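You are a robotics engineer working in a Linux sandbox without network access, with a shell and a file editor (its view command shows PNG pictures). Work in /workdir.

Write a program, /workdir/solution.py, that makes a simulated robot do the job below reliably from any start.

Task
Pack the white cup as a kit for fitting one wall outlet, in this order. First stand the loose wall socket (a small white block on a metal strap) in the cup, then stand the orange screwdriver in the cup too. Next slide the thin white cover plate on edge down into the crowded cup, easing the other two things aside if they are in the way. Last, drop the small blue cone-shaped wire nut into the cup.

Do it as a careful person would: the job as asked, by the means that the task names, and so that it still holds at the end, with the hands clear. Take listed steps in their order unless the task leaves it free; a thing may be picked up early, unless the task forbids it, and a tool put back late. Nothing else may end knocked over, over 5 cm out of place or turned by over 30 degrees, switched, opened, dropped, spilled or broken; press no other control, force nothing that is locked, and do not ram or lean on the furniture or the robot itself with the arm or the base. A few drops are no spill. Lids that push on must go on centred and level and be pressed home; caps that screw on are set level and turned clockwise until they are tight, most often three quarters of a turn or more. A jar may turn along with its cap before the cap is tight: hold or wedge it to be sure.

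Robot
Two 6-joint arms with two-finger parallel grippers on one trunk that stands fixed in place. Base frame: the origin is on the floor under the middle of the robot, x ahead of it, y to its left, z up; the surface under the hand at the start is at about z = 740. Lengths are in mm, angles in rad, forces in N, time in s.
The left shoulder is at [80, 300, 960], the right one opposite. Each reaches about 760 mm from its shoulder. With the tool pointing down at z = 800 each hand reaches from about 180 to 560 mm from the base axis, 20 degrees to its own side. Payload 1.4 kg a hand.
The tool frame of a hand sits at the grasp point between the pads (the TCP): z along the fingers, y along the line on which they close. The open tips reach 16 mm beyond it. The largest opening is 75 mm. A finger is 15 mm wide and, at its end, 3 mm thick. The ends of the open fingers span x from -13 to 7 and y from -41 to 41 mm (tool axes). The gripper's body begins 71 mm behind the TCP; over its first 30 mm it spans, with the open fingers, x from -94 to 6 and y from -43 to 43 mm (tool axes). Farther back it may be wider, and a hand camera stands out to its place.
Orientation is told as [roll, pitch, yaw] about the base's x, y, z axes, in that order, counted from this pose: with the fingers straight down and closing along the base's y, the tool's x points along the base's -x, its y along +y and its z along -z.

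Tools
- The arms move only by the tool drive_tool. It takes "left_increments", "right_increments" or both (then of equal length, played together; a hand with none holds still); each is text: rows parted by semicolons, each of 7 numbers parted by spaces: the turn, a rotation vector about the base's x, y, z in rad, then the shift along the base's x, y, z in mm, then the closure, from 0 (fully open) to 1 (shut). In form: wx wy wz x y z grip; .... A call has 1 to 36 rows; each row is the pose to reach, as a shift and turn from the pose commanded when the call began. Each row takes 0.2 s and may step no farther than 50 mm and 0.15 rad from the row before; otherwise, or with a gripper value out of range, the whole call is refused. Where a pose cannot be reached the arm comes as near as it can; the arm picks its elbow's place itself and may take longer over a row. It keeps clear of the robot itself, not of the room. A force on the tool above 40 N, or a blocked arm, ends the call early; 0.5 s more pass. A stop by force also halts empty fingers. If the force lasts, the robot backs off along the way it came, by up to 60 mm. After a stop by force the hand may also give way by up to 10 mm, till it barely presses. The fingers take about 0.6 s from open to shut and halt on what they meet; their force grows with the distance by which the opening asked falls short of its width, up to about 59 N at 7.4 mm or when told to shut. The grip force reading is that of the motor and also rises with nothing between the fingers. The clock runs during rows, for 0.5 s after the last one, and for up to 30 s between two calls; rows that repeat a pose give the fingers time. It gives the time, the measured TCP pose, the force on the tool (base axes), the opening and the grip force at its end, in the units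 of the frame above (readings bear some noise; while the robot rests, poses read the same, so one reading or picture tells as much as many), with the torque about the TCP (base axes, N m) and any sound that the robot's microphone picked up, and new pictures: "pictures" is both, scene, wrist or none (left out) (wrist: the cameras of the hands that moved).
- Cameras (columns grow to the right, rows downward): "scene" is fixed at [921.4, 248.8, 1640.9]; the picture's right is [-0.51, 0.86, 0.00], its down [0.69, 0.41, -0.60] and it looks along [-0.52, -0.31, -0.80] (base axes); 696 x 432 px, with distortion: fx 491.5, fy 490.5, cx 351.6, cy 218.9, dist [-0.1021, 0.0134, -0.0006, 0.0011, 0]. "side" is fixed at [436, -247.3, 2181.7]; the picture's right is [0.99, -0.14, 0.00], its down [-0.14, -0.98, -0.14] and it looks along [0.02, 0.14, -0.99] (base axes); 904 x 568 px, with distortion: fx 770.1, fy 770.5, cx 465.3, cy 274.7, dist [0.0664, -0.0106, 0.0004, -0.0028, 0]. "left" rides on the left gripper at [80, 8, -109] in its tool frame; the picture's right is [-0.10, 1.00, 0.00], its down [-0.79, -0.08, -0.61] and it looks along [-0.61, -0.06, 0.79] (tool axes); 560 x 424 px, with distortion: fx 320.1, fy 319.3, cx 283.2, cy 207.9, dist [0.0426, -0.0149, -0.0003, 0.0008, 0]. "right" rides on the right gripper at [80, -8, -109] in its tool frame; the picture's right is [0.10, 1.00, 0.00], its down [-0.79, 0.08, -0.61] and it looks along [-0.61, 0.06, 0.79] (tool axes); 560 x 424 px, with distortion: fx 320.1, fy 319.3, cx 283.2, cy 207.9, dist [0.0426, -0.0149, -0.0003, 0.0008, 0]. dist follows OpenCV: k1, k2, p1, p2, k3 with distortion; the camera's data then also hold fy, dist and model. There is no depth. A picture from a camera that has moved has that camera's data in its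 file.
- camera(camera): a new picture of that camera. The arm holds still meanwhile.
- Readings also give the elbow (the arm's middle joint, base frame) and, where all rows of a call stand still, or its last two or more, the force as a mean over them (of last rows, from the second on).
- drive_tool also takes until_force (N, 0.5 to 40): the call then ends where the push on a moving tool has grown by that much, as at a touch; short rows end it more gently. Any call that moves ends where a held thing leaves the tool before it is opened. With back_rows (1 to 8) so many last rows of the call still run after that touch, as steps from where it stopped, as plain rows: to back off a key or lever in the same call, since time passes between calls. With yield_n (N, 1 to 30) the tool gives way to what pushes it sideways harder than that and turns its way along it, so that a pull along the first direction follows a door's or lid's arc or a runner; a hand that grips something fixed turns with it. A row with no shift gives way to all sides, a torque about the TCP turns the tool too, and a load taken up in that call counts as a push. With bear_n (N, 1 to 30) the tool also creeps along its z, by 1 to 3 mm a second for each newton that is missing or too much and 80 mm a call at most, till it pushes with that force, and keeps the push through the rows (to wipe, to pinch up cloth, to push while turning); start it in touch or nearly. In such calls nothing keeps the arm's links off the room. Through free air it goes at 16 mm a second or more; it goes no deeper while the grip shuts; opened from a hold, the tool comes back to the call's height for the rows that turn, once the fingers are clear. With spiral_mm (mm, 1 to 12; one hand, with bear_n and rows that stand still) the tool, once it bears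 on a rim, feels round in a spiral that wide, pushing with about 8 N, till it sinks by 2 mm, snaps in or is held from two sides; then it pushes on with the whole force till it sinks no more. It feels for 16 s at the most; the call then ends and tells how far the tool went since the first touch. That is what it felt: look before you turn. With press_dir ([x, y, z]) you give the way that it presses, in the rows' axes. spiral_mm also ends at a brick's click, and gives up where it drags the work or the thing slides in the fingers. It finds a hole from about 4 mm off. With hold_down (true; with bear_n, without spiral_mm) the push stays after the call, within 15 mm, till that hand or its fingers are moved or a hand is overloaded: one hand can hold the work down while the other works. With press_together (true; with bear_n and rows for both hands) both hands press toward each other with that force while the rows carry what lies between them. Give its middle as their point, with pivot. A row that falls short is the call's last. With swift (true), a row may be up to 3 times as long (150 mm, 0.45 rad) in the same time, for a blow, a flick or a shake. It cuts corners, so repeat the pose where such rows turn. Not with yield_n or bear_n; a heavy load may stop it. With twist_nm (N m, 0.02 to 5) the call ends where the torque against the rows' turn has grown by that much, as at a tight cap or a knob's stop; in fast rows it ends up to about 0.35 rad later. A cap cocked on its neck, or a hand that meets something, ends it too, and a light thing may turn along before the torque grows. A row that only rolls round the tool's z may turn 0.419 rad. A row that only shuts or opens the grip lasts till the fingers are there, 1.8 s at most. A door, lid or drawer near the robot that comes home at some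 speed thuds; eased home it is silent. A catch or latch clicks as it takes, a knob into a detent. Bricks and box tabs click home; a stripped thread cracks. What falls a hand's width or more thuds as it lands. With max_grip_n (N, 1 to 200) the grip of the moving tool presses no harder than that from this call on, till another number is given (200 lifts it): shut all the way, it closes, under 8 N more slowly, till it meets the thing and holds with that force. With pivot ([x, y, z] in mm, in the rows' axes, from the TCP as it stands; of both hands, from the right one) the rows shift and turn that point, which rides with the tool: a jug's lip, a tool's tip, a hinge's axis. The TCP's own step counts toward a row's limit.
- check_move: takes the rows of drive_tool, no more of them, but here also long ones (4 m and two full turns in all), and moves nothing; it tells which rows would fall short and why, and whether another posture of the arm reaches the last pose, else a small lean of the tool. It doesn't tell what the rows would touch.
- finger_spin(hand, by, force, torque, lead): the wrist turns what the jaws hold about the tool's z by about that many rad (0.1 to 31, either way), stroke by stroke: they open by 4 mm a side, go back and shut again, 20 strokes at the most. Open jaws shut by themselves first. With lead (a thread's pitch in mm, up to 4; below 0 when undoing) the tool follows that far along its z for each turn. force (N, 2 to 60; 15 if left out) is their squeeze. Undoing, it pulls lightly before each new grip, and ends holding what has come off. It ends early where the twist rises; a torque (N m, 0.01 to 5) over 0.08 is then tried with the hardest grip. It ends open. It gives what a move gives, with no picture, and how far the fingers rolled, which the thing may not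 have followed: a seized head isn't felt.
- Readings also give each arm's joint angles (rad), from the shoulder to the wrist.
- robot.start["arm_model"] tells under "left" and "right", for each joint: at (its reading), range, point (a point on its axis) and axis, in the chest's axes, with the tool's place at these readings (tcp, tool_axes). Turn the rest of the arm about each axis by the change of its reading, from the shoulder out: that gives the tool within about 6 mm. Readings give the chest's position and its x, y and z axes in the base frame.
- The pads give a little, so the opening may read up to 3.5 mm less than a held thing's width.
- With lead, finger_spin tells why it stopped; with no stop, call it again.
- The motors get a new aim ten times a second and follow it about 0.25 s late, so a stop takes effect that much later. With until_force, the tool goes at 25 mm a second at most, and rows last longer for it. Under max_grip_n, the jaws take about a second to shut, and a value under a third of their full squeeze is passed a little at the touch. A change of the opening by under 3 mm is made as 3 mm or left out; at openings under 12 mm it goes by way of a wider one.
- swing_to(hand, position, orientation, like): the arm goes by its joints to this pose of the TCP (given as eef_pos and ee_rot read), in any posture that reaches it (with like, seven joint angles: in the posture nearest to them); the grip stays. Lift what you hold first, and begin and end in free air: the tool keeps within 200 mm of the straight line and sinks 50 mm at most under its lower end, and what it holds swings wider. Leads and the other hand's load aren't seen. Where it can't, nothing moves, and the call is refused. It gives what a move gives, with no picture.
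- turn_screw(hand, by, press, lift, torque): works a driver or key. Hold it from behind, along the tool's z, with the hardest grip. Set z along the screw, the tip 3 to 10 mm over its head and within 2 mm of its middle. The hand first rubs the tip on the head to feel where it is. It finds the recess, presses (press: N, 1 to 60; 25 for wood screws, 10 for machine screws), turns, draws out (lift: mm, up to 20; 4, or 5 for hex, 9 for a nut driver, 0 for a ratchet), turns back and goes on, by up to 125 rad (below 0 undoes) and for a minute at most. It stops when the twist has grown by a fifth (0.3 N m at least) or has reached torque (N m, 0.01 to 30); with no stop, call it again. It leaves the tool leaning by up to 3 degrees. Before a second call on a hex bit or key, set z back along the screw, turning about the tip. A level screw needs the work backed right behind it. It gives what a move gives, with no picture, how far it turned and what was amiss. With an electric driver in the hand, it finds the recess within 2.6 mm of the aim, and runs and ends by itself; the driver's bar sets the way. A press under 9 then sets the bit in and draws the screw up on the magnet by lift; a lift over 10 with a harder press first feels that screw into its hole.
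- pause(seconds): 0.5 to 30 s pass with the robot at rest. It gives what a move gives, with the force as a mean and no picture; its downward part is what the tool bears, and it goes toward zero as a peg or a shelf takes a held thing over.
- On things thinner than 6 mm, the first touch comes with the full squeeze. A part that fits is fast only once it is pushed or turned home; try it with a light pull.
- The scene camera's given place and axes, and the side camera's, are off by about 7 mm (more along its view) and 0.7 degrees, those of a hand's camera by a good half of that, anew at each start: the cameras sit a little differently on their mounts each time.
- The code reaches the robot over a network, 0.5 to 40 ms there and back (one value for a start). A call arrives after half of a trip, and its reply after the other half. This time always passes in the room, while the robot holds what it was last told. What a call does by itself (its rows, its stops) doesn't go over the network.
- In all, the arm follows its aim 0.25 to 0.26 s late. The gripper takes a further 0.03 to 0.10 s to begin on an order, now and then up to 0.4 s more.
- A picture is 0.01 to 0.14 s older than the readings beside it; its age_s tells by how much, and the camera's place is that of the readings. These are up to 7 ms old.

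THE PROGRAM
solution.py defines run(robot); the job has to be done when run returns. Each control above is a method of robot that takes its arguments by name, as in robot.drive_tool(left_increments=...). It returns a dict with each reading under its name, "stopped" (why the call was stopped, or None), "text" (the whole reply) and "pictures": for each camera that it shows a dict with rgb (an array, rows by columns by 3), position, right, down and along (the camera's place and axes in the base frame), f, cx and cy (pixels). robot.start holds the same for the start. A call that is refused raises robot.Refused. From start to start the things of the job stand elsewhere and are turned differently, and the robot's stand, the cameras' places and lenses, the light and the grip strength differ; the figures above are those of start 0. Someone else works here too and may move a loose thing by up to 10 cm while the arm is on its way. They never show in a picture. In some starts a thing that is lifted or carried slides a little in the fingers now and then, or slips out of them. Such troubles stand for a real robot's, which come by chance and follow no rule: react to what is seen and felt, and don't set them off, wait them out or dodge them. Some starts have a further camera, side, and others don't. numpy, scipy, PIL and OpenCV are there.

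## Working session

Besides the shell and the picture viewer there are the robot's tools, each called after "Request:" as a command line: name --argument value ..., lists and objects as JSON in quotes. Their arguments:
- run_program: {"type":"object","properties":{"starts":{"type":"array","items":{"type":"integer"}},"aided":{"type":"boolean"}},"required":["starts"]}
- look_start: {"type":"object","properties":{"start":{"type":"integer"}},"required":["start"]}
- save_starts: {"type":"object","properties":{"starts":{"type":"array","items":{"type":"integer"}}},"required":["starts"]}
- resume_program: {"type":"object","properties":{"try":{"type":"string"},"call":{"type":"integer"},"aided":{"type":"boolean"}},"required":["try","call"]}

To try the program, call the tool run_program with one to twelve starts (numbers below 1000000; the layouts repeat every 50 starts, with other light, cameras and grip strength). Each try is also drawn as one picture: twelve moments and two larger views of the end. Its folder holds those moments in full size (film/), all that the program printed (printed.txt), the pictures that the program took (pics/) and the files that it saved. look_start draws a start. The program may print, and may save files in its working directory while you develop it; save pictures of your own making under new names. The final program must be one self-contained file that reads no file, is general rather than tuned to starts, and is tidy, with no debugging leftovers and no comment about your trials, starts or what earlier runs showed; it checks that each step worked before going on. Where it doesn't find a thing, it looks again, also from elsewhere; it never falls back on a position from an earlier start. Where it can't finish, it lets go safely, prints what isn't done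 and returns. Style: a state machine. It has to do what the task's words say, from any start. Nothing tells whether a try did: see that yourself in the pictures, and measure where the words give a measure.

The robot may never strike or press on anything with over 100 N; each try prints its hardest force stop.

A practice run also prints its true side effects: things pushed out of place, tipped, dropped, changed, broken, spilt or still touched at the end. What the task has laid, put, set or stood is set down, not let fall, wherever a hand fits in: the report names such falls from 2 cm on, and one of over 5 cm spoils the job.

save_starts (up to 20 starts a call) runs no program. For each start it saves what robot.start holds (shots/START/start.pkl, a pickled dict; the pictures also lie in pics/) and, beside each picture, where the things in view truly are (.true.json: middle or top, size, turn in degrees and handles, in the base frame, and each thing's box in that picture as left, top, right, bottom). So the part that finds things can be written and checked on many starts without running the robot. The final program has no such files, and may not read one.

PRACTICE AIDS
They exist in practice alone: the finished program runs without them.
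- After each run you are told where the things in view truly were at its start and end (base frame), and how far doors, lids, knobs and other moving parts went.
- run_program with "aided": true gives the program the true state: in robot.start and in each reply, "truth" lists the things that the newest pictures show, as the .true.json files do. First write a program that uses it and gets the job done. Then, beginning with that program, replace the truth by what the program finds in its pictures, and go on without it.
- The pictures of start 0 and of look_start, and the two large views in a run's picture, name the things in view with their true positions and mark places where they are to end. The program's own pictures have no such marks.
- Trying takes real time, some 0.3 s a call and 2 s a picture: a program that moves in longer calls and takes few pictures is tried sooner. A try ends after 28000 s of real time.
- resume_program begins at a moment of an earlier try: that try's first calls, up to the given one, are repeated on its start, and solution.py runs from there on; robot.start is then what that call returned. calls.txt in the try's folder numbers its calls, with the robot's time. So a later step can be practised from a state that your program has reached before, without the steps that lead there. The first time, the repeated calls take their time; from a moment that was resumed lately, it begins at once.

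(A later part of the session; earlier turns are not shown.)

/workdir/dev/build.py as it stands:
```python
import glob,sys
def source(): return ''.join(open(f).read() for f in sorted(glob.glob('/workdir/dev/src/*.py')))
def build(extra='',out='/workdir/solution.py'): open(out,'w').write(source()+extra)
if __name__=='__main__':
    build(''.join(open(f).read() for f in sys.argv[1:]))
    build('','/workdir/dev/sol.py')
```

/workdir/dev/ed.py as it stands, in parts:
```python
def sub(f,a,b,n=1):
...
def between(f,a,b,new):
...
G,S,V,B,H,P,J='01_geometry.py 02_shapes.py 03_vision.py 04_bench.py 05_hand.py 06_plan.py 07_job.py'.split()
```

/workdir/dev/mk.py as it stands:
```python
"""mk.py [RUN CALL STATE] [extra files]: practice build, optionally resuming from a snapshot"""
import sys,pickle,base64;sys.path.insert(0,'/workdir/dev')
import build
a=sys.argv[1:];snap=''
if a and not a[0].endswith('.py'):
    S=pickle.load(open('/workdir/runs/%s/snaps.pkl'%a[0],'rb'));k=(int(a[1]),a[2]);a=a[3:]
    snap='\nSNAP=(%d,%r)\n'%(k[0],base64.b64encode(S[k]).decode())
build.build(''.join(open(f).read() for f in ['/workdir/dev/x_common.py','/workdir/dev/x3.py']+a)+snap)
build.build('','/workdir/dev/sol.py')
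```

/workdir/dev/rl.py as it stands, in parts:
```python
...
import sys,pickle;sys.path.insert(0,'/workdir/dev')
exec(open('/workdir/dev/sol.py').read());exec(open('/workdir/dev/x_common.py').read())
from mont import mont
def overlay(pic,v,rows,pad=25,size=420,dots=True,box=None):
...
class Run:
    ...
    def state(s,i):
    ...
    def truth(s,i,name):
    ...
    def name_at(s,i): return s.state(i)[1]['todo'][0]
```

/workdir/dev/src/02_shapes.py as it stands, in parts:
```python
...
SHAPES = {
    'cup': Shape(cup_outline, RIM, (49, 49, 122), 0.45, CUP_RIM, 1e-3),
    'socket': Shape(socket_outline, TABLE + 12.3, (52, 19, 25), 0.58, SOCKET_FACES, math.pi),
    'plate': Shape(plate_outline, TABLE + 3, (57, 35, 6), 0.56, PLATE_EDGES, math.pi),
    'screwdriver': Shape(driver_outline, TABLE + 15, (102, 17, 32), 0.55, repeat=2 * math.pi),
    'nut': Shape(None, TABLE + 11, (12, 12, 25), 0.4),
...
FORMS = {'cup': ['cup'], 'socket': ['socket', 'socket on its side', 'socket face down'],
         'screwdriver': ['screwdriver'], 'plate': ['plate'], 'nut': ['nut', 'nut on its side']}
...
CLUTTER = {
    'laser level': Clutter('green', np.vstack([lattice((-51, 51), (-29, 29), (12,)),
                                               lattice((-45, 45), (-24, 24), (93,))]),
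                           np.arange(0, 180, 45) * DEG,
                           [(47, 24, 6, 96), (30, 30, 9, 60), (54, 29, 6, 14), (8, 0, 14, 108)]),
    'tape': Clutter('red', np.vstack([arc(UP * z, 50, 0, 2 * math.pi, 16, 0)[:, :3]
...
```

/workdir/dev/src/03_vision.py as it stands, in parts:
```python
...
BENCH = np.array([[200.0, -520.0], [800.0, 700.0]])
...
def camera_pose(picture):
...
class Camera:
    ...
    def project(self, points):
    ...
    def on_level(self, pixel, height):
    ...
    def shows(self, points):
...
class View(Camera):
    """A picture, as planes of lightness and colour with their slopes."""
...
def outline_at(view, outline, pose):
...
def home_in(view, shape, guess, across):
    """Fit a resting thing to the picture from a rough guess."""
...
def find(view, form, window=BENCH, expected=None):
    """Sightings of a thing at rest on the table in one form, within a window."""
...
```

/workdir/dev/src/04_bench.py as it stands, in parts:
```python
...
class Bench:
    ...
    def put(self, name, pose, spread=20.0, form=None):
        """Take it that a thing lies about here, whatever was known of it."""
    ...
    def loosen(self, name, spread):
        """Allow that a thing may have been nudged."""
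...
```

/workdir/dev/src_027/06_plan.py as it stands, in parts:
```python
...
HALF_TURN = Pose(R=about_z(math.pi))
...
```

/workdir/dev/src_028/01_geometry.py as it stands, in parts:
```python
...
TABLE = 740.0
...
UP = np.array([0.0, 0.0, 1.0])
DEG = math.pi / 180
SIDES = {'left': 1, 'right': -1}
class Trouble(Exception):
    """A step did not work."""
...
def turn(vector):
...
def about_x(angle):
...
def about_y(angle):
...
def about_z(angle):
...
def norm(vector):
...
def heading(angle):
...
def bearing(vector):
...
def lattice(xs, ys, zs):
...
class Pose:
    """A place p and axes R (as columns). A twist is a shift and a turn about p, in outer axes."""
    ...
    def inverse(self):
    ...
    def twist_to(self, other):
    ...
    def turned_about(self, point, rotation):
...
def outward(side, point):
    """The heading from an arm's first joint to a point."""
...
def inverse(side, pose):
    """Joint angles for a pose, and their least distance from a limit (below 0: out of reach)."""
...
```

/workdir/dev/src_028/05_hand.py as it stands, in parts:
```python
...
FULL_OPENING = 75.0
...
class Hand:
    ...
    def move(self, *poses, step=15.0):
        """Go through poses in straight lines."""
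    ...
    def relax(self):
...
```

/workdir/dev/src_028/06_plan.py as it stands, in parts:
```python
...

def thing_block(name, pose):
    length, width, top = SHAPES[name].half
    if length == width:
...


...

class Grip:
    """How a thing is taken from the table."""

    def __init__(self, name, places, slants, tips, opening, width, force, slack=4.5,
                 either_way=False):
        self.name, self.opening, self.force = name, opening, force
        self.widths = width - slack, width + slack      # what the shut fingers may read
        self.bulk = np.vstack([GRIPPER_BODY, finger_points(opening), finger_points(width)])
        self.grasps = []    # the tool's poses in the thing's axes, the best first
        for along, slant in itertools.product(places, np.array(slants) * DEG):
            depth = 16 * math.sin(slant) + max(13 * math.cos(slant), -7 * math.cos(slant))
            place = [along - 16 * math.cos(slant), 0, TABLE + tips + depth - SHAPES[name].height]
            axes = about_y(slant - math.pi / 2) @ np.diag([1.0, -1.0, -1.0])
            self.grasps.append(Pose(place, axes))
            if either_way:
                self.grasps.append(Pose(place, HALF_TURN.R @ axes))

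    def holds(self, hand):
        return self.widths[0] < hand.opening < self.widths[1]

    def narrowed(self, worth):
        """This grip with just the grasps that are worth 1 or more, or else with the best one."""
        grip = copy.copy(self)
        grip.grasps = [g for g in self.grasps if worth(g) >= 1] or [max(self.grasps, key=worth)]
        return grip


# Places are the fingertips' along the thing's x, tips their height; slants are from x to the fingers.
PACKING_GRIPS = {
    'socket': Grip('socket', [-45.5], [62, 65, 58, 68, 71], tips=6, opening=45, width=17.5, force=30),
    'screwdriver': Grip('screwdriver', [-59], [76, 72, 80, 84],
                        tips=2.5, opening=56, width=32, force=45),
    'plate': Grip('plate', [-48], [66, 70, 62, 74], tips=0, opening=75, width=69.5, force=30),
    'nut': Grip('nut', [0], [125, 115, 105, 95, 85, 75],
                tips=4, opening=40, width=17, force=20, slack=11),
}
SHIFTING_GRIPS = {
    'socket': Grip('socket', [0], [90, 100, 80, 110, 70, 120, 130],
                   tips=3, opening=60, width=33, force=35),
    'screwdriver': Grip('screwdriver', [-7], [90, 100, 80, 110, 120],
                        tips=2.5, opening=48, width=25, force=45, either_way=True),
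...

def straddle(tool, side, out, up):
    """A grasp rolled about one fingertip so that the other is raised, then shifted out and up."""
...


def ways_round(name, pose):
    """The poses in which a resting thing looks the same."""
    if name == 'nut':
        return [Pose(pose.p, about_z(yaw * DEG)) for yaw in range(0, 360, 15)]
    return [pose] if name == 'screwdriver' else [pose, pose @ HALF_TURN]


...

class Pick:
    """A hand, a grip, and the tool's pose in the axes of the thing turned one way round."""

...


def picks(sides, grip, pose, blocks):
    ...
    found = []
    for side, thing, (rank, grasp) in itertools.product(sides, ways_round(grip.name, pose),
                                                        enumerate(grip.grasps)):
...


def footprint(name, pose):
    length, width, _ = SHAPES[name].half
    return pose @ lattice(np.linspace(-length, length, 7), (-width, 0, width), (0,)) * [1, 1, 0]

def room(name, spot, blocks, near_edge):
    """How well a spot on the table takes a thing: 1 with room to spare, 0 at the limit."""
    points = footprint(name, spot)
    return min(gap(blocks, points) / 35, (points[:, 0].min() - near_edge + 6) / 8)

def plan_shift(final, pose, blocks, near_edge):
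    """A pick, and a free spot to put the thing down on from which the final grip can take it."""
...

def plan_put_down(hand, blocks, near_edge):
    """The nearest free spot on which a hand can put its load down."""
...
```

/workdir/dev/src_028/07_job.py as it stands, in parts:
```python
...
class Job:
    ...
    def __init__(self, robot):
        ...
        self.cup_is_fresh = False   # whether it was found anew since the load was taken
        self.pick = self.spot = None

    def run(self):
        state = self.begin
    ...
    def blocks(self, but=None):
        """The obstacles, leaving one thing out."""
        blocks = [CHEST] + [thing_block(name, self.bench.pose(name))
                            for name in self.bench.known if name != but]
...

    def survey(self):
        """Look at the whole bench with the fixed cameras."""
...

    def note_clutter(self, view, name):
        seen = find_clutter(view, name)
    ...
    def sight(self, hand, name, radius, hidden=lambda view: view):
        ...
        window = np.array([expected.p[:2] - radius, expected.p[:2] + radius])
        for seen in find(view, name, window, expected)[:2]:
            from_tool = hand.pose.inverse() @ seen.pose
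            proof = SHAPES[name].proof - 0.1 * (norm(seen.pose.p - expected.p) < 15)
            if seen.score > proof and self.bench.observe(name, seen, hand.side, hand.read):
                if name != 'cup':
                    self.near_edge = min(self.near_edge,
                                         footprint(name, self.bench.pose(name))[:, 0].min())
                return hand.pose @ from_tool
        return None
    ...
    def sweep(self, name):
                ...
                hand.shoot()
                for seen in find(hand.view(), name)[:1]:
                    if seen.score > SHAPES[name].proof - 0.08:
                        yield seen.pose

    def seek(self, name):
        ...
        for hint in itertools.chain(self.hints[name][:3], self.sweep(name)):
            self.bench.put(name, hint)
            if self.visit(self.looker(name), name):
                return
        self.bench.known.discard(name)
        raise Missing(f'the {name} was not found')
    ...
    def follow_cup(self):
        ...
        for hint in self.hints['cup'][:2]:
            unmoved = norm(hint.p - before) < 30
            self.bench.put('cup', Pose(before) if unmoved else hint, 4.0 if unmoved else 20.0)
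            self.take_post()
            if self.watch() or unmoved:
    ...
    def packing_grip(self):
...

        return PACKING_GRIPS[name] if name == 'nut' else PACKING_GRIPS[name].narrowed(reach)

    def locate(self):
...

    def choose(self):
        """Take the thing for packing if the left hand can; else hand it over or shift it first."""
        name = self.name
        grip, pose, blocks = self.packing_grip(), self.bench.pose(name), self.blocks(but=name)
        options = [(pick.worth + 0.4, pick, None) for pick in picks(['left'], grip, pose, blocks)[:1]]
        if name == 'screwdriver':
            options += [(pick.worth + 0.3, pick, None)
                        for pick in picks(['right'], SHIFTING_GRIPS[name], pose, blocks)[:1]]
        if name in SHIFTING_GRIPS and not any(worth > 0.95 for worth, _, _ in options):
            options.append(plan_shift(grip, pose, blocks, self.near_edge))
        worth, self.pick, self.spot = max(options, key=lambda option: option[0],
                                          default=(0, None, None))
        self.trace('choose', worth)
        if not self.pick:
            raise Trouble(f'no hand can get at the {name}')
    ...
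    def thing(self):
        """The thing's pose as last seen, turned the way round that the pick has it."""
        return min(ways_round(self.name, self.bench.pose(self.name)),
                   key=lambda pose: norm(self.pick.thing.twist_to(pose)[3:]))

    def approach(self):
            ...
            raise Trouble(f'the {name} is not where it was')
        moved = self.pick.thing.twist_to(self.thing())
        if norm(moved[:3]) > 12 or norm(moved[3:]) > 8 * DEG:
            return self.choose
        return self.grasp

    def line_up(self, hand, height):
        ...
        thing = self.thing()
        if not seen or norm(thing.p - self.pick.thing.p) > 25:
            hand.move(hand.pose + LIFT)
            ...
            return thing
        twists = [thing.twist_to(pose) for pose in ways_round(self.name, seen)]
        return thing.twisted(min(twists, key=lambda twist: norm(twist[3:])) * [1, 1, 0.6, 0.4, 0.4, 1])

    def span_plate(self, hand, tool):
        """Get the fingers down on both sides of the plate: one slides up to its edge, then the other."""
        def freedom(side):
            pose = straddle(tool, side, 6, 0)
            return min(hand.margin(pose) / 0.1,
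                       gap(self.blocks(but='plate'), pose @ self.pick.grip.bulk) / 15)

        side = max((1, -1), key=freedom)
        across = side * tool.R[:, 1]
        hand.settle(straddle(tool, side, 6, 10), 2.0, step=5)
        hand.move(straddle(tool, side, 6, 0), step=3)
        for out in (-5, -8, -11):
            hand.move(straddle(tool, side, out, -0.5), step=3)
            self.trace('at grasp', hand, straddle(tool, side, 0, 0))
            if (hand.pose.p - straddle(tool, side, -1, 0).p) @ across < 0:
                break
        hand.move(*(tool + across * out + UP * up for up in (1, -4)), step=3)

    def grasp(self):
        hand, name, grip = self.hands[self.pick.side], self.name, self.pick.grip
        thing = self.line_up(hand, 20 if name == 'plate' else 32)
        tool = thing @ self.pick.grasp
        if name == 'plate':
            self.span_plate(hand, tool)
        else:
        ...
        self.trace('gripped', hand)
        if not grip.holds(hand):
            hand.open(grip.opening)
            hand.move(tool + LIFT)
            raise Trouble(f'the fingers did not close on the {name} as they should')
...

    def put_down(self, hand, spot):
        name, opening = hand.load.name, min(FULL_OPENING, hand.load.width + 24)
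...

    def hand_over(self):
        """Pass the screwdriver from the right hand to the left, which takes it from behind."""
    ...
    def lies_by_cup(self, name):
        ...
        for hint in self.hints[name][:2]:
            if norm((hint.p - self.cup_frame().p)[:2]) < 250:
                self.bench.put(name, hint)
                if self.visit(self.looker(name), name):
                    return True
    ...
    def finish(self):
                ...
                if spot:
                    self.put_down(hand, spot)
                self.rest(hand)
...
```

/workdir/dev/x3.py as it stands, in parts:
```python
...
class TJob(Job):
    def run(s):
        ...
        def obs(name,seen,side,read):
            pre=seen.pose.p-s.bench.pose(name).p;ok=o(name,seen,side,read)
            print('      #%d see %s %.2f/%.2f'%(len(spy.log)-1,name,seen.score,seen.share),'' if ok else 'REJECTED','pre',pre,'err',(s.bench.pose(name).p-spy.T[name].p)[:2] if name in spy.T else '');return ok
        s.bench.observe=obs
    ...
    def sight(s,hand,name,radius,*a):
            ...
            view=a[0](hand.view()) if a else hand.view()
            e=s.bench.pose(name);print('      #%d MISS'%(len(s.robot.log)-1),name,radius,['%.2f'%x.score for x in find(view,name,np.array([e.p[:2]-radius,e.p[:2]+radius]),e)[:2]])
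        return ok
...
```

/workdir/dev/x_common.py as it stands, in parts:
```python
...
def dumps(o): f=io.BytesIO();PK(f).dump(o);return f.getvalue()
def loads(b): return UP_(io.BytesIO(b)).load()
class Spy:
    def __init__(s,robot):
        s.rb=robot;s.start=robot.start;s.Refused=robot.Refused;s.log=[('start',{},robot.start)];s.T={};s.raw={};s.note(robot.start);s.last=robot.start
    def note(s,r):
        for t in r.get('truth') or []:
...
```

```bash
cd /workdir; cat > /tmp/e2.py <<'E'
exec(open('/workdir/dev/ed.py').read())
# ---- plan
sub(P,"""def thing_block(name, pose):
    length, width, top = SHAPES[name].half""","""def thing_block(form, pose):
    length, width, top = SHAPES[form].half""")
between(P,"class Grip:","def straddle(",'''class Grip:
    """How a thing is taken from the table.

    Places are the fingertips' along its x, and tips is their height. Slants are the degrees from x
    to the fingers. Each grasp may also be turned half round a pivot on x. A thing that has fallen
    over is rolled onward by so many degrees before it is let go.
    """

    def __init__(self, form, places, slants, tips, opening, width, force, slack=4.5, pivot=None,
                 roll=0):
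        self.form, self.opening, self.force, self.roll = form, opening, force, roll * DEG
        self.widths = width - slack, width + slack      # what the shut fingers may read
        self.bulk = np.vstack([GRIPPER_BODY, finger_points(opening), finger_points(width)])
        self.grasps = []    # the tool's poses in the thing's axes, the best first
        for along, slant in itertools.product(places, np.array(slants) * DEG):
            depth = 16 * math.sin(slant) + max(13 * math.cos(slant), -7 * math.cos(slant))
            grasp = Pose([along - 16 * math.cos(slant), 0, TABLE + tips + depth - SHAPES[form].height],
                         about_y(slant - math.pi / 2) @ np.diag([1.0, -1.0, -1.0]))
            self.grasps.append(grasp)
            if pivot is not None:
                self.grasps.append(grasp.turned_about(heading(0) * pivot, HALF_TURN.R))

    def holds(self, hand):
        return self.widths[0] < hand.opening < self.widths[1]

    def narrowed(self, worth):
        """This grip with just the grasps that are worth 1 or more, or else with the best one."""
        grip = copy.copy(self)
        grip.grasps = [g for g in self.grasps if worth(g) >= 1] or [max(self.grasps, key=worth)]
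        return grip

    def release(self, spot, grasp):
        """The thing's pose when it is let go on a spot."""
        if not self.roll:
            return spot
        pose = spot @ Pose(R=about_x(self.roll))
        return pose + UP * (TABLE - (pose @ grasp @ self.bulk)[:, 2].min())


NUT_SLANTS = [125, 115, 105, 95, 85, 75]
PACKING_GRIPS = {grip.form: grip for grip in (
    Grip('socket', [-45.5], [62, 65, 58, 68, 71], tips=6, opening=45, width=17.5, force=30),
    Grip('screwdriver', [-59], [76, 72, 80, 84], tips=2.5, opening=56, width=32, force=45),
    Grip('plate', [-48], [66, 70, 62, 74], tips=0, opening=75, width=69.5, force=30),
    Grip('nut', [0], NUT_SLANTS, tips=2, opening=40, width=17, force=20, slack=11),
    Grip('nut on its side', [0], NUT_SLANTS, tips=-1, opening=40, width=16, force=20, slack=11))}
SHIFTING_GRIPS = {grip.form: grip for grip in (
    Grip('socket', [0], [90, 100, 80, 110, 70, 120, 130], tips=3, opening=60, width=33, force=35),
    Grip('socket on its side', [-24], [90, 80, 100, 70, 60],
         tips=12, opening=42, width=23, force=35, pivot=0, roll=58),
    Grip('socket face down', [-24], [90, 80, 100, 70, 60],
         tips=9, opening=50, width=34, force=35, roll=74),
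    Grip('screwdriver', [-7], [90, 100, 80, 110, 120],
         tips=2.5, opening=48, width=25, force=45, pivot=-7),
    Grip('plate', [0, 42, -42], [90, 100, 80, 110, 120], tips=0, opening=75, width=69.5, force=30),
    PACKING_GRIPS['nut'], PACKING_GRIPS['nut on its side'])}


''')
between(P,"def straddle(","class Pick:",'''def straddle(tool, finger, out, up):
    """A grasp rolled about one fingertip so that the other is raised, then shifted out and up."""
    across = finger * tool.R[:, 1]
    tip = tool @ [0, finger * FULL_OPENING / 2, 16]
    return tool.turned_about(tip, turn(np.cross(UP, across) * 9 * DEG)) + (across * out + UP * up)


def straddle_ease(side, tool, finger, grip, blocks):
    pose = straddle(tool, finger, 6, 0)
    return min(inverse(side, pose)[1] / 0.12, gap(blocks, pose @ grip.bulk) / 15)


def ways_round(form, pose):
    """The poses in which a resting thing looks the same."""
    if form == 'nut':
        return [Pose(pose.p, about_z(yaw * DEG)) for yaw in range(0, 360, 15)]
    return [pose] if SHAPES[form].repeat > math.pi else [pose, pose @ HALF_TURN]


def ease(side, tool, grip, blocks):
    """How easily a hand gets down to a grasp: 1 with room to spare, 0 at the limit."""
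    worth = min(1.0, inverse(side, tool)[1] / 0.14)
    if worth > 0:
        worth = min(worth, gap(blocks, tool @ grip.bulk) / 22, inverse(side, tool + LIFT)[1] / 0.14)
    if worth > 0 and grip.form == 'plate':
        worth = min(worth, max(straddle_ease(side, tool, finger, grip, blocks) for finger in (1, -1)))
    return worth


''')
sub(P,"ways_round(grip.name, pose)","ways_round(grip.form, pose)")
sub(P,"""def footprint(name, pose):
    length, width, _ = SHAPES[name].half""","""def footprint(form, pose):
    length, width, _ = SHAPES[form].half""")
sub(P,"def room(name, spot,","def room(form, spot,")
sub(P,"    points = footprint(name, spot)","    points = footprint(form, spot)")
between(P,"def plan_shift(","def plan_put_down(",'''def plan_shift(grip, final, pose, blocks, near_edge):
    """A pick, and a free spot to put the thing down on from which the final grip can take it."""
    form, best = final.form, (0.0, None, None)
    holds = picks(SIDES, grip, pose, blocks)[:10]
    places = lattice(near_edge + np.arange(45, 180, 25), np.arange(-20, 460, 30),
                     (SHAPES[form].height,))
    for place in sorted(places, key=lambda place: norm(place - pose.p)):
        far = norm(place - pose.p) / 2000
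        if not holds or min(1 - far, holds[0].worth) <= best[0]:
            break
        for yaw in np.arange(75, 286, 15) * DEG:
            spot = Pose(place, about_z(outward('left', place) + yaw))
            worth = min(ease('left', spot @ final.grasps[0], final, blocks),
                        room(form, spot, blocks, near_edge)) - far
            for hold, end in itertools.product(holds if worth > best[0] else (),
                                               ways_round(form, spot)):
                end = grip.release(end, hold.grasp)
                both = min(worth, hold.worth, ease(hold.side, end @ hold.grasp, grip, blocks))
                if both > best[0]:
                    best = both, hold, end
    return best


''')
# ---- job
sub(J,"""        self.pick = self.spot = None
""","""        self.pick = self.spot = None
        self.misses = 0             # how often in a row the fingers have closed amiss
""")
sub(J,"thing_block(name, self.bench.pose(name))","thing_block(self.bench.forms[name], self.bench.pose(name))")
between(J,"    def survey(self):","    def note_clutter(",'''    def sightings(self, view, name, window=BENCH, expected=None):
        """What a picture shows of a thing, the best first. After a setback it may have fallen over."""
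        forms = FORMS[name] if self.setbacks and name == self.name else FORMS[name][:1]
        believed = self.bench.forms[name]
        found = [seen for form in forms
                 for seen in find(view, form, window, expected if form == believed else None)]
        return sorted(found, key=lambda seen: -seen.score - 0.05 * (seen.form == believed))

    def survey(self):
        """Look at the whole bench with the fixed cameras."""
        held = [hand.load.name for hand in self.hands.values() if hand.load]
        sightings = {name: [] for name in ['cup'] + self.todo if name not in held}
        for hand in self.hands.values():
            self.rest(hand)
        for camera in sorted(set(self.robot.start['pictures']) - set(SIDES)):
            picture = self.robot.camera(camera=camera)['pictures'][camera]
            view = View(picture, camera_pose(picture))
            for name, found in sightings.items():
                for seen in self.sightings(view, name):
                    seen.pose.p = view.on_level(view.project(seen.pose.p), SHAPES[seen.form].height)
                    found.append(seen)
            for name in set(CLUTTER) - set(self.bench.clutter):
                self.note_clutter(view, name)
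        for name, found in sightings.items():
            hints = self.hints[name] = []
            for seen in sorted(found, key=lambda seen: -seen.score):
                if (seen.score > SHAPES[seen.form].proof - 0.08
                        and all(norm(seen.pose.p - other.pose.p) > 60 for other in hints)):
                    hints.append(seen)
            if hints and (name not in self.bench.known
                          or norm(hints[0].pose.p - self.bench.pose(name).p) > 45):
                self.believe(name, hints[0])

    def believe(self, name, hint):
        self.bench.put(name, hint.pose, form=hint.form)

''')
sub(J,"for seen in find(view, name, window, expected)[:2]:","for seen in self.sightings(view, name, window, expected)[:2]:")
sub(J,"proof = SHAPES[name].proof - 0.1 * (norm","proof = SHAPES[seen.form].proof - 0.1 * (norm")
sub(J,"""                    self.near_edge = min(self.near_edge,
                                         footprint(name, self.bench.pose(name))[:, 0].min())
                return hand""","""                    self.near_edge = min(self.near_edge,
                                         footprint(seen.form, self.bench.pose(name))[:, 0].min())
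                return hand""")
sub(J,"""                for seen in find(hand.view(), name)[:1]:
                    if seen.score > SHAPES[name].proof - 0.08:
                        yield seen.pose
""","""                for seen in self.sightings(hand.view(), name)[:1]:
                    if seen.score > SHAPES[seen.form].proof - 0.08:
                        yield seen
""")
sub(J,"""            self.bench.put(name, hint)
            if self.visit(self.looker(name), name):
                return
""","""            self.believe(name, hint)
            if self.visit(self.looker(name), name):
                return
""")
sub(J,"""            unmoved = norm(hint.p - before) < 30
            self.bench.put('cup', Pose(before) if unmoved else hint, 4.0 if unmoved else 20.0)
""","""            unmoved = norm(hint.pose.p - before) < 30
            self.bench.put('cup', Pose(before) if unmoved else hint.pose, 4.0 if unmoved else 20.0)
""")
sub(J,"""            if norm((hint.p - self.cup_frame().p)[:2]) < 250:
                self.bench.put(name, hint)
""","""            if norm((hint.pose.p - self.cup_frame().p)[:2]) < 250:
                self.believe(name, hint)
""")
sub(J,"""        return PACKING_GRIPS[name] if name == 'nut' else PACKING_GRIPS[name].narrowed(reach)
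""","""        if name == 'nut':
            return PACKING_GRIPS[self.bench.forms[name]]
        return PACKING_GRIPS[name].narrowed(reach)
""")
between(J,"    def choose(self):","        worth, self.pick, self.spot",'''    def choose(self):
        """Take the thing for packing if the left hand can; else hand it over or shift it first."""
        name, form = self.name, self.bench.forms[self.name]
        grip, pose, blocks = self.packing_grip(), self.bench.pose(name), self.blocks(but=name)
        options = []
        if grip.form == form:
            options += [(pick.worth + 0.4, pick, None)
                        for pick in picks(['left'], grip, pose, blocks)[:1]]
        if name == 'screwdriver':
            options += [(pick.worth + 0.3, pick, None)
                        for pick in picks(['right'], SHIFTING_GRIPS[form], pose, blocks)[:1]]
        if not any(worth > 0.95 for worth, _, _ in options):
            options.append(plan_shift(SHIFTING_GRIPS[form], grip, pose, blocks, self.near_edge))
''')
sub(J,"""        worth, self.pick, self.spot = max(options, key=lambda option: option[0],
                                          default=(0, None, None))
""","""        worth, self.pick, self.spot = max(options, key=lambda option: option[0])
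""")
sub(J,"""        return min(ways_round(self.name, self.bench.pose(self.name)),
                   key=lambda pose: norm(self.pick.thing.twist_to(pose)[3:]))
""","""        return min(ways_round(self.pick.grip.form, self.bench.pose(self.name)),
                   key=lambda pose: norm(self.pick.thing.twist_to(pose)[3:]))

    def as_planned(self, shift, angle):
        """Whether the thing, as last seen, lies within so much of how the pick has it."""
        moved = self.pick.thing.twist_to(self.thing())
        return (self.bench.forms[self.name] == self.pick.grip.form
                and norm(moved[:3]) < shift and norm(moved[3:]) < angle)
""")
sub(J,"""        moved = self.pick.thing.twist_to(self.thing())
        if norm(moved[:3]) > 12 or norm(moved[3:]) > 8 * DEG:
            return self.choose
        return self.grasp
""","""        return self.grasp if self.as_planned(12, 8 * DEG) else self.choose
""")
sub(J,"        if not seen or norm(thing.p - self.pick.thing.p) > 25:","        if not seen or not self.as_planned(25, 20 * DEG):")
sub(J,"for pose in ways_round(self.name, seen)]","for pose in ways_round(self.pick.grip.form, seen)]")
between(J,"    def span_plate(","    def grasp(self):",'''    def span_plate(self, hand, tool):
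        """Get the fingers down on both sides of the plate: one slides up to its edge, then the other.

        If the first one sticks on the table, it is tried a little higher.
        """
        finger = max((1, -1), key=lambda finger: straddle_ease(
            hand.side, tool, finger, self.pick.grip, self.blocks(but='plate')))
        across = finger * tool.R[:, 1]
        for height in (0, 2, 4):
            hand.settle(straddle(tool, finger, 6, 10), 2.0, step=5)
            hand.move(straddle(tool, finger, 6, height), step=3)
            for out in (-5, -8, -11):
                hand.move(straddle(tool, finger, out, height - 0.5), step=3)
                self.trace('at grasp', hand, straddle(tool, finger, 0, 0))
                if (hand.pose.p - straddle(tool, finger, -0.5, 0).p) @ across < 0:
                    hand.move(*(tool + across * out + UP * up for up in (1, -4)), step=3)
                    return
        hand.move(tool + LIFT)
        raise Trouble('the fingers did not get round the plate')

''')
sub(J,"""        tool = thing @ self.pick.grasp
        if name == 'plate':
""","""        tool = thing @ self.pick.grasp - UP * (0, 1.5, 3, -1.5)[self.misses % 4]
        self.bench.loosen(name, 15.0)
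        if name == 'plate':
""")
sub(J,"""        if not grip.holds(hand):
            hand.open(grip.opening)
""","""        self.misses = 0 if grip.holds(hand) else self.misses + 1
        if self.misses:
            hand.open(grip.opening)
""")
between(J,"    def put_down(","    def hand_over(",'''    def put_down(self, hand, spot, opening):
        name, tool = hand.load.name, spot @ hand.load.pose.inverse()
        self.travel(hand, tool + LIFT)
        hand.settle(tool + UP * 14, 2.0)
        hand.move(tool - UP * 3, step=4)
        hand.relax()
        self.trace('shifted', hand, tool)
        hand.open(opening)
        self.bench.put(name, spot, 8.0)
        clear = tool @ Pose([0, 0, -26])
        hand.move(clear, clear + UP * 36)

    def shift(self):
        """Put the thing down again, where and as the left hand can take it for packing."""
        self.put_down(self.hands[self.pick.side], self.spot, self.pick.grip.opening)
        return self.locate if self.pick.grip.roll else self.choose

''')
sub(J,"self.put_down(hand, spot)","self.put_down(hand, spot, min(FULL_OPENING, hand.load.width + 24))")
# practice tools
s=open('/workdir/dev/x3.py').read()
s=s.replace("['%.2f'%x.score for x in find(view,name,np.array([e.p[:2]-radius,e.p[:2]+radius]),e)[:2]]","['%.2f %s'%(x.score,x.form) for x in s.sightings(view,name,np.array([e.p[:2]-radius,e.p[:2]+radius]),e)[:2]]")
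s=s.replace("(len(spy.log)-1,name,seen.score,seen.share)","(len(spy.log)-1,seen.form,seen.score,seen.share)")
open('/workdir/dev/x3.py','w').write(s)
# old snapshots
s=open('/workdir/dev/x_common.py').read()
s=s.replace("def loads(b): return UP_(io.BytesIO(b)).load()","""def loads(b):
    o=UP_(io.BytesIO(b)).load();J=o[1];J.setdefault('misses',0)
    if not hasattr(J['bench'],'forms'): J['bench'].forms={n:n for n in FORMS};J['hints']={}
    if J['pick'] and not hasattr(J['pick'].grip,'form'): J['pick'].grip.form=J['pick'].grip.name;J['pick'].grip.roll=0
    return o""")
open('/workdir/dev/x_common.py','w').write(s)
E
python3 /tmp/e2.py && python3 dev/mk.py && grep -n "\.name\b" dev/src/06_plan.py; cat > dev/t_nf.py <<'E'
"""t_nf.py RUN a b: nut forms per picture"""
exec(open('/workdir/dev/rl.py').read())
import time
for run in sys.argv[3:]:
  R=Run(run)
  for i in range(int(sys.argv[1]),min(int(sys.argv[2])+1,len(R.L))):
    k,kw,r=R.L[i]
    if k!='camera' or kw['camera']!='left' or R.name_at(i)!='nut' or R.state(i)[0] not in('locate','approach','grasp'): continue
    t=R.truth(i,'nut');c=np.array(t['centre'],float);h=R.hand('left',i);h.load=None;v=h.view();o='%s %d t%d y%4d d%.0f:'%(run[4:],i,t['tilt'],t['yaw'],norm(v.pose.p-c));t0=time.time()
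    for f in FORMS['nut']:
        F=find(v,f,np.array([c[:2]-60,c[:2]+60]))
        o+=' | '+('%.2f y%4.0f e%s'%(F[0].score,math.degrees(bearing(F[0].pose.R[:,0])),(F[0].pose.p-c)[:2].round()) if F else '--')
    print(o,'%.1fs'%(time.time()-t0))
E
python3 dev/t_nf.py 130 280 028_start28; python3 dev/t_nf.py 0 280 028_start{17,18,19,20,21,23}
```

```text
  File "/tmp/e2.py", line 224
    ""","""        return min(ways_round(self.pick.grip.form, self.bench.pose(self.name)),
        ^^^^^^^^^^^^^^^^^^^^^^^^^^^^^^^^^^^^^^^^^^^^^^^^^^^^^^^^^^^^^^^^^^^^^^^^^^^^^^^^^^
SyntaxError: invalid syntax. Perhaps you forgot a comma?
Traceback (most recent call last):
  File "/workdir/dev/t_nf.py", line 10, in <module>
    for f in FORMS['nut']:
             ^^^^^
NameError: name 'FORMS' is not defined
Traceback (most recent call last):
  File "/workdir/dev/t_nf.py", line 10, in <module>
    for f in FORMS['nut']:
             ^^^^^
NameError: name 'FORMS' is not defined
```

```bash
cd /workdir; python3 - <<'E'
s=open('/tmp/e2.py').read()
s=s.replace('''        """Whether the thing, as last seen, lies within so much of how the pick has it."""''','''        \\"\\"\\"Whether the thing, as last seen, lies within so much of how the pick has it.\\"\\"\\"''')
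open('/tmp/e2.py','w').write(s)
E
python3 /tmp/e2.py && python3 dev/mk.py && grep -n "\.name\b" dev/src/06_plan.py; python3 dev/t_nf.py 130 280 028_start28; python3 dev/t_nf.py 0 280 028_start{17,18,19,20,21,23}
```

```text
279:    load, height = hand.load, SHAPES[hand.load.name].height
285:            if (tool.R[2, 2] < 0 and room(load.name, spot, blocks, near_edge) > 0.7
start28 136 t0 y -89 d229: | -- | -- 0.0s
start28 138 t0 y -89 d220: | 0.77 y  16 e[0. 1.] | 0.73 y   6 e[3. 1.] 0.1s
start28 140 t0 y -89 d181: | 0.81 y   0 e[1. 0.] | 0.76 y  34 e[6. 3.] 0.1s
start28 143 t0 y -89 d164: | 0.79 y  15 e[-0. -1.] | 0.76 y-148 e[7. 3.] 0.1s
start28 157 t101 y 176 d273: | 0.50 y  41 e[-3. -2.] | 0.82 y  84 e[ 1. -1.] 0.1s
start28 159 t101 y 176 d188: | 0.54 y -11 e[-2. -1.] | 0.84 y  91 e[4. 0.] 0.1s
start28 162 t101 y 176 d170: | 0.42 y  14 e[-4.  1.] | 0.83 y  92 e[4. 2.] 0.1s
start28 170 t100 y-144 d231: | 0.59 y -23 e[-3. -3.] | 0.80 y 132 e[ 3. -1.] 0.1s
start28 172 t100 y-144 d190: | 0.56 y   4 e[-3. -0.] | 0.80 y 126 e[4. 1.] 0.1s
start28 176 t100 y-144 d171: | 0.53 y   2 e[-3. -1.] | 0.84 y 122 e[5. 1.] 0.1s
start28 184 t101 y-109 d233: | 0.63 y  32 e[-2. -2.] | 0.75 y 154 e[ 4. -0.] 0.1s
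start28 186 t101 y-109 d189: | 0.64 y   0 e[-1.  1.] | 0.74 y 156 e[5. 2.] 0.1s
start28 189 t101 y-109 d172: | 0.63 y  -2 e[-1.  0.] | 0.80 y 164 e[7. 2.] 0.1s
start28 200 t101 y -87 d239: | 0.76 y  34 e[0. 0.] | 0.75 y-170 e[5. 1.] 0.1s
start28 202 t101 y -87 d196: | 0.76 y  -8 e[-1.  2.] | 0.79 y-178 e[6. 3.] 0.1s
start28 204 t101 y -87 d179: | 0.71 y  12 e[-2.  2.] | 0.85 y-173 e[6. 4.] 0.1s
start28 213 t100 y -87 d237: | 0.75 y -10 e[-1. -0.] | 0.79 y-179 e[5. 1.] 0.1s
start28 215 t100 y -87 d194: | 0.74 y  -8 e[-1.  2.] | 0.78 y-176 e[6. 3.] 0.1s
start28 218 t100 y -87 d174: | 0.74 y  12 e[-1.  2.] | 0.83 y-176 e[7. 4.] 0.0s
start28 227 t100 y -84 d237: | 0.74 y   4 e[-1.  0.] | 0.77 y   5 e[6. 1.] 0.1s
start28 229 t100 y -84 d194: | 0.72 y -16 e[-0.  2.] | 0.76 y-174 e[6. 4.] 0.1s
start28 231 t100 y -84 d176: | 0.75 y   0 e[-2.  2.] | 0.83 y-172 e[6. 4.] 0.1s
start28 240 t100 y -84 d235: | 0.74 y  16 e[-1.  0.] | 0.78 y-176 e[5. 2.] 0.1s
start28 242 t100 y -84 d192: | 0.73 y  10 e[0. 2.] | 0.77 y-174 e[6. 4.] 0.0s
start28 244 t100 y -84 d175: | 0.74 y  16 e[-2.  2.] | 0.84 y-174 e[7. 4.] 0.1s
start28 256 t100 y -78 d236: | 0.72 y  10 e[-0.  0.] | 0.74 y   6 e[6. 1.] 0.1s
start28 258 t100 y -78 d193: | 0.71 y  -4 e[-1.  2.] | 0.75 y-166 e[6. 4.] 0.1s
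start28 260 t100 y -78 d176: | 0.77 y -10 e[-2.  2.] | 0.82 y-168 e[6. 4.] 0.1s
start28 270 t100 y -77 d235: | 0.73 y   3 e[-1.  1.] | 0.76 y   8 e[5. 2.] 0.1s
start28 272 t100 y -77 d192: | 0.72 y -16 e[-1.  3.] | 0.75 y-168 e[5. 4.] 0.1s
start28 274 t100 y -77 d176: | 0.74 y -10 e[-2.  2.] | 0.81 y-163 e[6. 4.] 0.1s
start17 150 t0 y  54 d265: | -- | -- 0.0s
start17 152 t0 y  54 d226: | 0.77 y -14 e[-2.  4.] | 0.75 y -28 e[3. 1.] 0.1s
start17 154 t0 y  54 d181: | 0.82 y  20 e[-2.  2.] | 0.81 y  -2 e[4. 2.] 0.1s
start17 156 t0 y  54 d166: | 0.84 y -10 e[-3.  1.] | 0.79 y-175 e[5. 1.] 0.1s
start18 167 t0 y -84 d216: | -- | -- 0.0s
start18 169 t0 y -84 d222: | 0.84 y -18 e[-1.  3.] | 0.83 y -12 e[3. 2.] 0.1s
start18 171 t0 y -84 d176: | 0.79 y  -2 e[-2.  3.] | 0.74 y -32 e[4. 1.] 0.0s
start18 173 t0 y -84 d160: | 0.81 y  -8 e[-2.  1.] | 0.74 y -13 e[ 5. -1.] 0.1sTraceback (most recent call last):
  File "/workdir/dev/t_nf.py", line 8, in <module>
    if k!='camera' or kw['camera']!='left' or R.name_at(i)!='nut' or R.state(i)[0] not in('locate','approach','grasp'): continue
                                              ~~~~~~~~~^^^
  File "<string>", line 35, in name_at
IndexError: list index out of range
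```

```bash
cd /workdir; python3 dev/mk.py 028_start28 155 locate; cat dev/tr.sh
```

```text
#!/bin/bash
# tr.sh RUN from-pattern nlines : compact trace
sed -n "/$2/,\$p" /workdir/runs/$1/trace.txt | grep -v "see \|choose\|approach\|carry\|locate" | sed -e 's/cup err/ce/; s/  */ /g; s/\[ /[/g' | cut -c1-${4:-200} | head -${3:-60}
```

Request:
resume_program --try "028_start28" --call 155 --aided true

```text
start 28: the program ran to its end; ended at 334 s after 31 calls; force stops 0; side effects: none; picture: runs/029_start28/film.png
truly, at the start (base frame, mm): unfitted wall receptacle middle [423.0, 373.0, 752.0], turned -72.0 degrees; cross screwdriver middle [423.0, -229.0, 755.0], turned -110.0 degrees; outlet cover plate middle [405.0, 220.0, 743.0], turned -10.0 degrees; wire nut middle [328.0, 322.0, 752.0], turned -89.0 degrees; laser level switch middle [574.0, -389.0, 841.0], turned to -0.0 degrees (shut 0.0, open 44.0); brush cup middle [541.0, 165.0, 795.0], turned 78.0 degrees; laser level middle [580.0, -400.0, 787.0], turned -75.0 degrees; wire nut middle [654.0, 374.0, 755.0], turned -97.0 degrees; stud finder middle [420.0, -580.0, 756.0], turned 70.0 degrees; wire nut middle [682.0, 342.0, 755.0], turned -87.0 degrees; flagging tape middle [460.0, 12.0, 755.0], turned -90.0 degrees; stud finder switch middle [405.0, -620.0, 778.0], turned to -0.0 degrees (shut 0.0, open 44.0); wire nut middle [710.0, 311.0, 755.0], turned -171.0 degrees; wire nut middle [682.0, 438.0, 755.0], turned -175.0 degrees; electrical box middle [580.0, -580.0, 775.0], turned -40.0 degrees; parts tray middle [710.0, 390.0, 754.0], turned -90.0 degrees
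truly, at the end (base frame, mm): unfitted wall receptacle middle [564.0, 154.0, 796.0], turned -112.0 degrees; wash cup top [544.0, 163.0, 744.0], turned 80.0 degrees; cross screwdriver middle [559.0, 176.0, 832.0], turned -109.0 degrees; outlet cover plate middle [537.0, 165.0, 801.0], turned -106.0 degrees; laser level switch middle [574.0, -389.0, 841.0], turned to -0.0 degrees (shut 0.0, open 44.0); pendulum lock middle [539.0, -390.0, 787.0], turned to -0.0 degrees (shut 0.0, open 44.0); stud finder middle [420.0, -580.0, 756.0], turned 70.0 degrees; laser level middle [580.0, -400.0, 787.0], turned -75.0 degrees; stud finder switch middle [405.0, -620.0, 778.0], turned to -0.0 degrees (shut 0.0, open 44.0); brush cup middle [544.0, 163.0, 795.0], turned 80.0 degrees; electrical box middle [580.0, -580.0, 775.0], turned -40.0 degrees; wire nut middle [654.0, 374.0, 755.0], turned -97.0 degrees; wire nut middle [654.0, 469.0, 755.0], turned -180.0 degrees
truly, parts that move: laser level switch turns from 0 (shut) to 44 (open) degrees: -0 at the start, -0 to -0 on the way, -0 at the end; stud finder switch turns from 0 (shut) to 44 (open) degrees: -0 at the start, -0 to -0 on the way, -0 at the end; voltage pen switch turns from 0 (shut) to 44 (open) degrees: -0 at the start, -0 to -0 on the way, -0 at the end; pendulum lock turns from 0 (shut) to 44 (open) degrees: -0 at the start, -0 to -0 on the way, -0 at the end
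The cup is packed.
```

```bash
cd /workdir; cat runs/029_start28/trace.txt | cut -c1-220; python3 dev/verify.py 029_start28
```

```text
155   284s locate nut
      #2 see nut on its side 0.78/1.00  pre [71.5 36.4 -5. ] err [ 1.7 -0.8]
157   287s choose nut
      #2 choose 1.37 ('left', array([ 9.,  0., 10.]), 125) None
157   287s approach nut
      #4 see nut on its side 0.89/1.00  pre [ 2.  -1.4  0. ] err [ 3.1 -1.2]
159   290s grasp nut
      #8 see nut on its side 0.81/1.00  pre [ 0.9 -0.1  0. ] err [ 3.5 -1.2]
      #11 at grasp off [-0.8  2.2 -0.9] z 1.2 [2.8, -0.9, 3.0]
      #12 gripped 14.0 17.7
168   301s carry nut
171   309s align nut
      #18 see cup 0.69/0.93  pre [-2.  -1.3  0.5] err [1.3 0.2]
      #22 hover foot [-12 -15 145] mid [-12 -15 145] cup err [1.2 0.6]  | nut [-12 -14 148] t63 | pla [-7  0 57] t92 | scr [11 17 88] t100 h[ 12  43 138] b88 | soc [22 -3 52] t87
177   321s drop_nut nut
      #23 down foot [  1 -22 124] mid [  1 -22 124] cup err [1.2 0.6]  | nut [  2 -21 126] t63 | pla [-7  0 57] t91 | scr [11 17 88] t100 h[ 13  43 138] b86 | soc [22 -3 52] t87
181   328s inspect nut
      #28 see cup 0.67/0.94  pre [0.  1.3 0.5] err [2.  1.3]
      #28 see cup 0.68/0.94  pre [-0.7  0.2  0.4] err [2.  1.3]
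      #28 inspect None cup err [1.5 1.8]  | nut [ 16 -26  13] t171 | pla [-7  0 57] t92 | scr [11 17 88] t100 h[ 12  43 138] b88 | soc [22 -3 52] t87
183   330s survey nut
186   334s finish 
The cup is packed.
029_start28 cup moved 0 | soc r22 z52 t87 | scr r20 z88 t100 | pla r7 z57 t92 | nut r30 z13 t171
```

```bash
cd /workdir; cat > dev/t_r2.py <<'E'
"""fit on-side socket from the true place"""
exec(open('/workdir/dev/rl.py').read())
R=Run('026_start35');ims=[];D=[]
for i in range(74,min(140,len(R.L))):
    k,kw,r=R.L[i]
    if k!='camera': continue
    cam=kw['camera'];pic=r['pictures'][cam];t=R.truth(i,'socket');c=np.array(t['centre'],float)
    if cam in SIDES: h=R.hand(cam,i);h.load=None;v=h.view()
    else: v=View(pic,camera_pose(pic))
    if not v.shows(c)[0]: continue
    sh=SHAPES['socket on its side']
    S_=[home_in(v,sh,Pose(c,about_z((t['yaw']+a)*DEG)),18) for a in (0,90,180,270)];s=max(S_,key=lambda s:s.score)
    print(i,cam,t['centre'],t['yaw'],t['tilt'],'%.2f/%.2f'%(s.score,s.share),(s.pose.p-c).round(),round(math.degrees(bearing(s.pose.R[:,0]))),'d%.0f'%norm(v.pose.p-c))
    ims.append(overlay(pic,v,outline_at(v,sh.outline,s.pose),14,316))
ims=[cv2.copyMakeBorder(m,0,320-m.shape[0],0,320-m.shape[1],0) for m in ims[:12]]
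while len(ims)%4: ims.append(ims[0]*0)
cv2.imwrite('/workdir/dev/m1.png',np.vstack([np.hstack(ims[i:i+4]) for i in range(0,len(ims),4)]))
E
python3 dev/t_r2.py
```

```text
76 left [435.0, 145.0, 756.0] 147.0 90 0.36/1.00 [ 25. -38.  -5.] 158 d302
78 left [435.0, 145.0, 756.0] 147.0 90 0.34/0.94 [-7. -3. -6.] -122 d221
80 scene [435.0, 145.0, 756.0] 147.0 90 0.28/1.00 [ -4.  19. -13.] 65 d928
81 side [435.0, 145.0, 756.0] 147.0 90 0.33/1.00 [-20.  -2.  25.] 63 d1018
83 left [435.0, 145.0, 756.0] 147.0 90 0.47/0.76 [ 23.  -5. -31.] -118 d417
85 left [435.0, 145.0, 756.0] 147.0 90 0.42/0.73 [ 16.  -8. -27.] -116 d363
87 left [435.0, 145.0, 756.0] 147.0 90 0.30/0.70 [-8.  1. 38.] 136 d299
92 right [435.0, 145.0, 756.0] 147.0 90 0.34/1.00 [ 10.  58. -22.] -114 d419
94 scene [435.0, 145.0, 756.0] 147.0 90 0.28/1.00 [ -7.  18. -19.] 66 d928
95 side [435.0, 145.0, 756.0] 147.0 90 0.31/1.00 [-13.  -3.   9.] -118 d1018
97 left [435.0, 145.0, 756.0] 147.0 90 0.44/0.79 [ 29.  -9. -38.] -116 d417
99 left [435.0, 145.0, 756.0] 147.0 90 0.44/0.71 [ 12.  -6. -23.] -113 d363
101 left [435.0, 145.0, 756.0] 147.0 90 0.30/0.71 [  3. -17.   8.] 135 d297
110 right [435.0, 145.0, 756.0] 147.0 90 0.37/1.00 [  7.  51. -14.] -115 d419
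112 scene [435.0, 145.0, 756.0] 147.0 90 0.29/1.00 [ -9.  17. -23.] 66 d928
113 side [435.0, 145.0, 756.0] 147.0 90 0.31/1.00 [ 5.  5. 26.] 159 d1018
115 left [435.0, 145.0, 756.0] 147.0 90 0.46/0.78 [ 32.  -9. -40.] -117 d417
117 left [435.0, 145.0, 756.0] 147.0 90 0.42/0.71 [ 12.  -5. -23.] -113 d363
119 left [435.0, 145.0, 756.0] 147.0 90 0.29/0.90 [ 4. -1. 22.] -123 d299
126 right [435.0, 145.0, 756.0] 147.0 90 0.30/1.00 [ 17.  26. -42.] 59 d420
```

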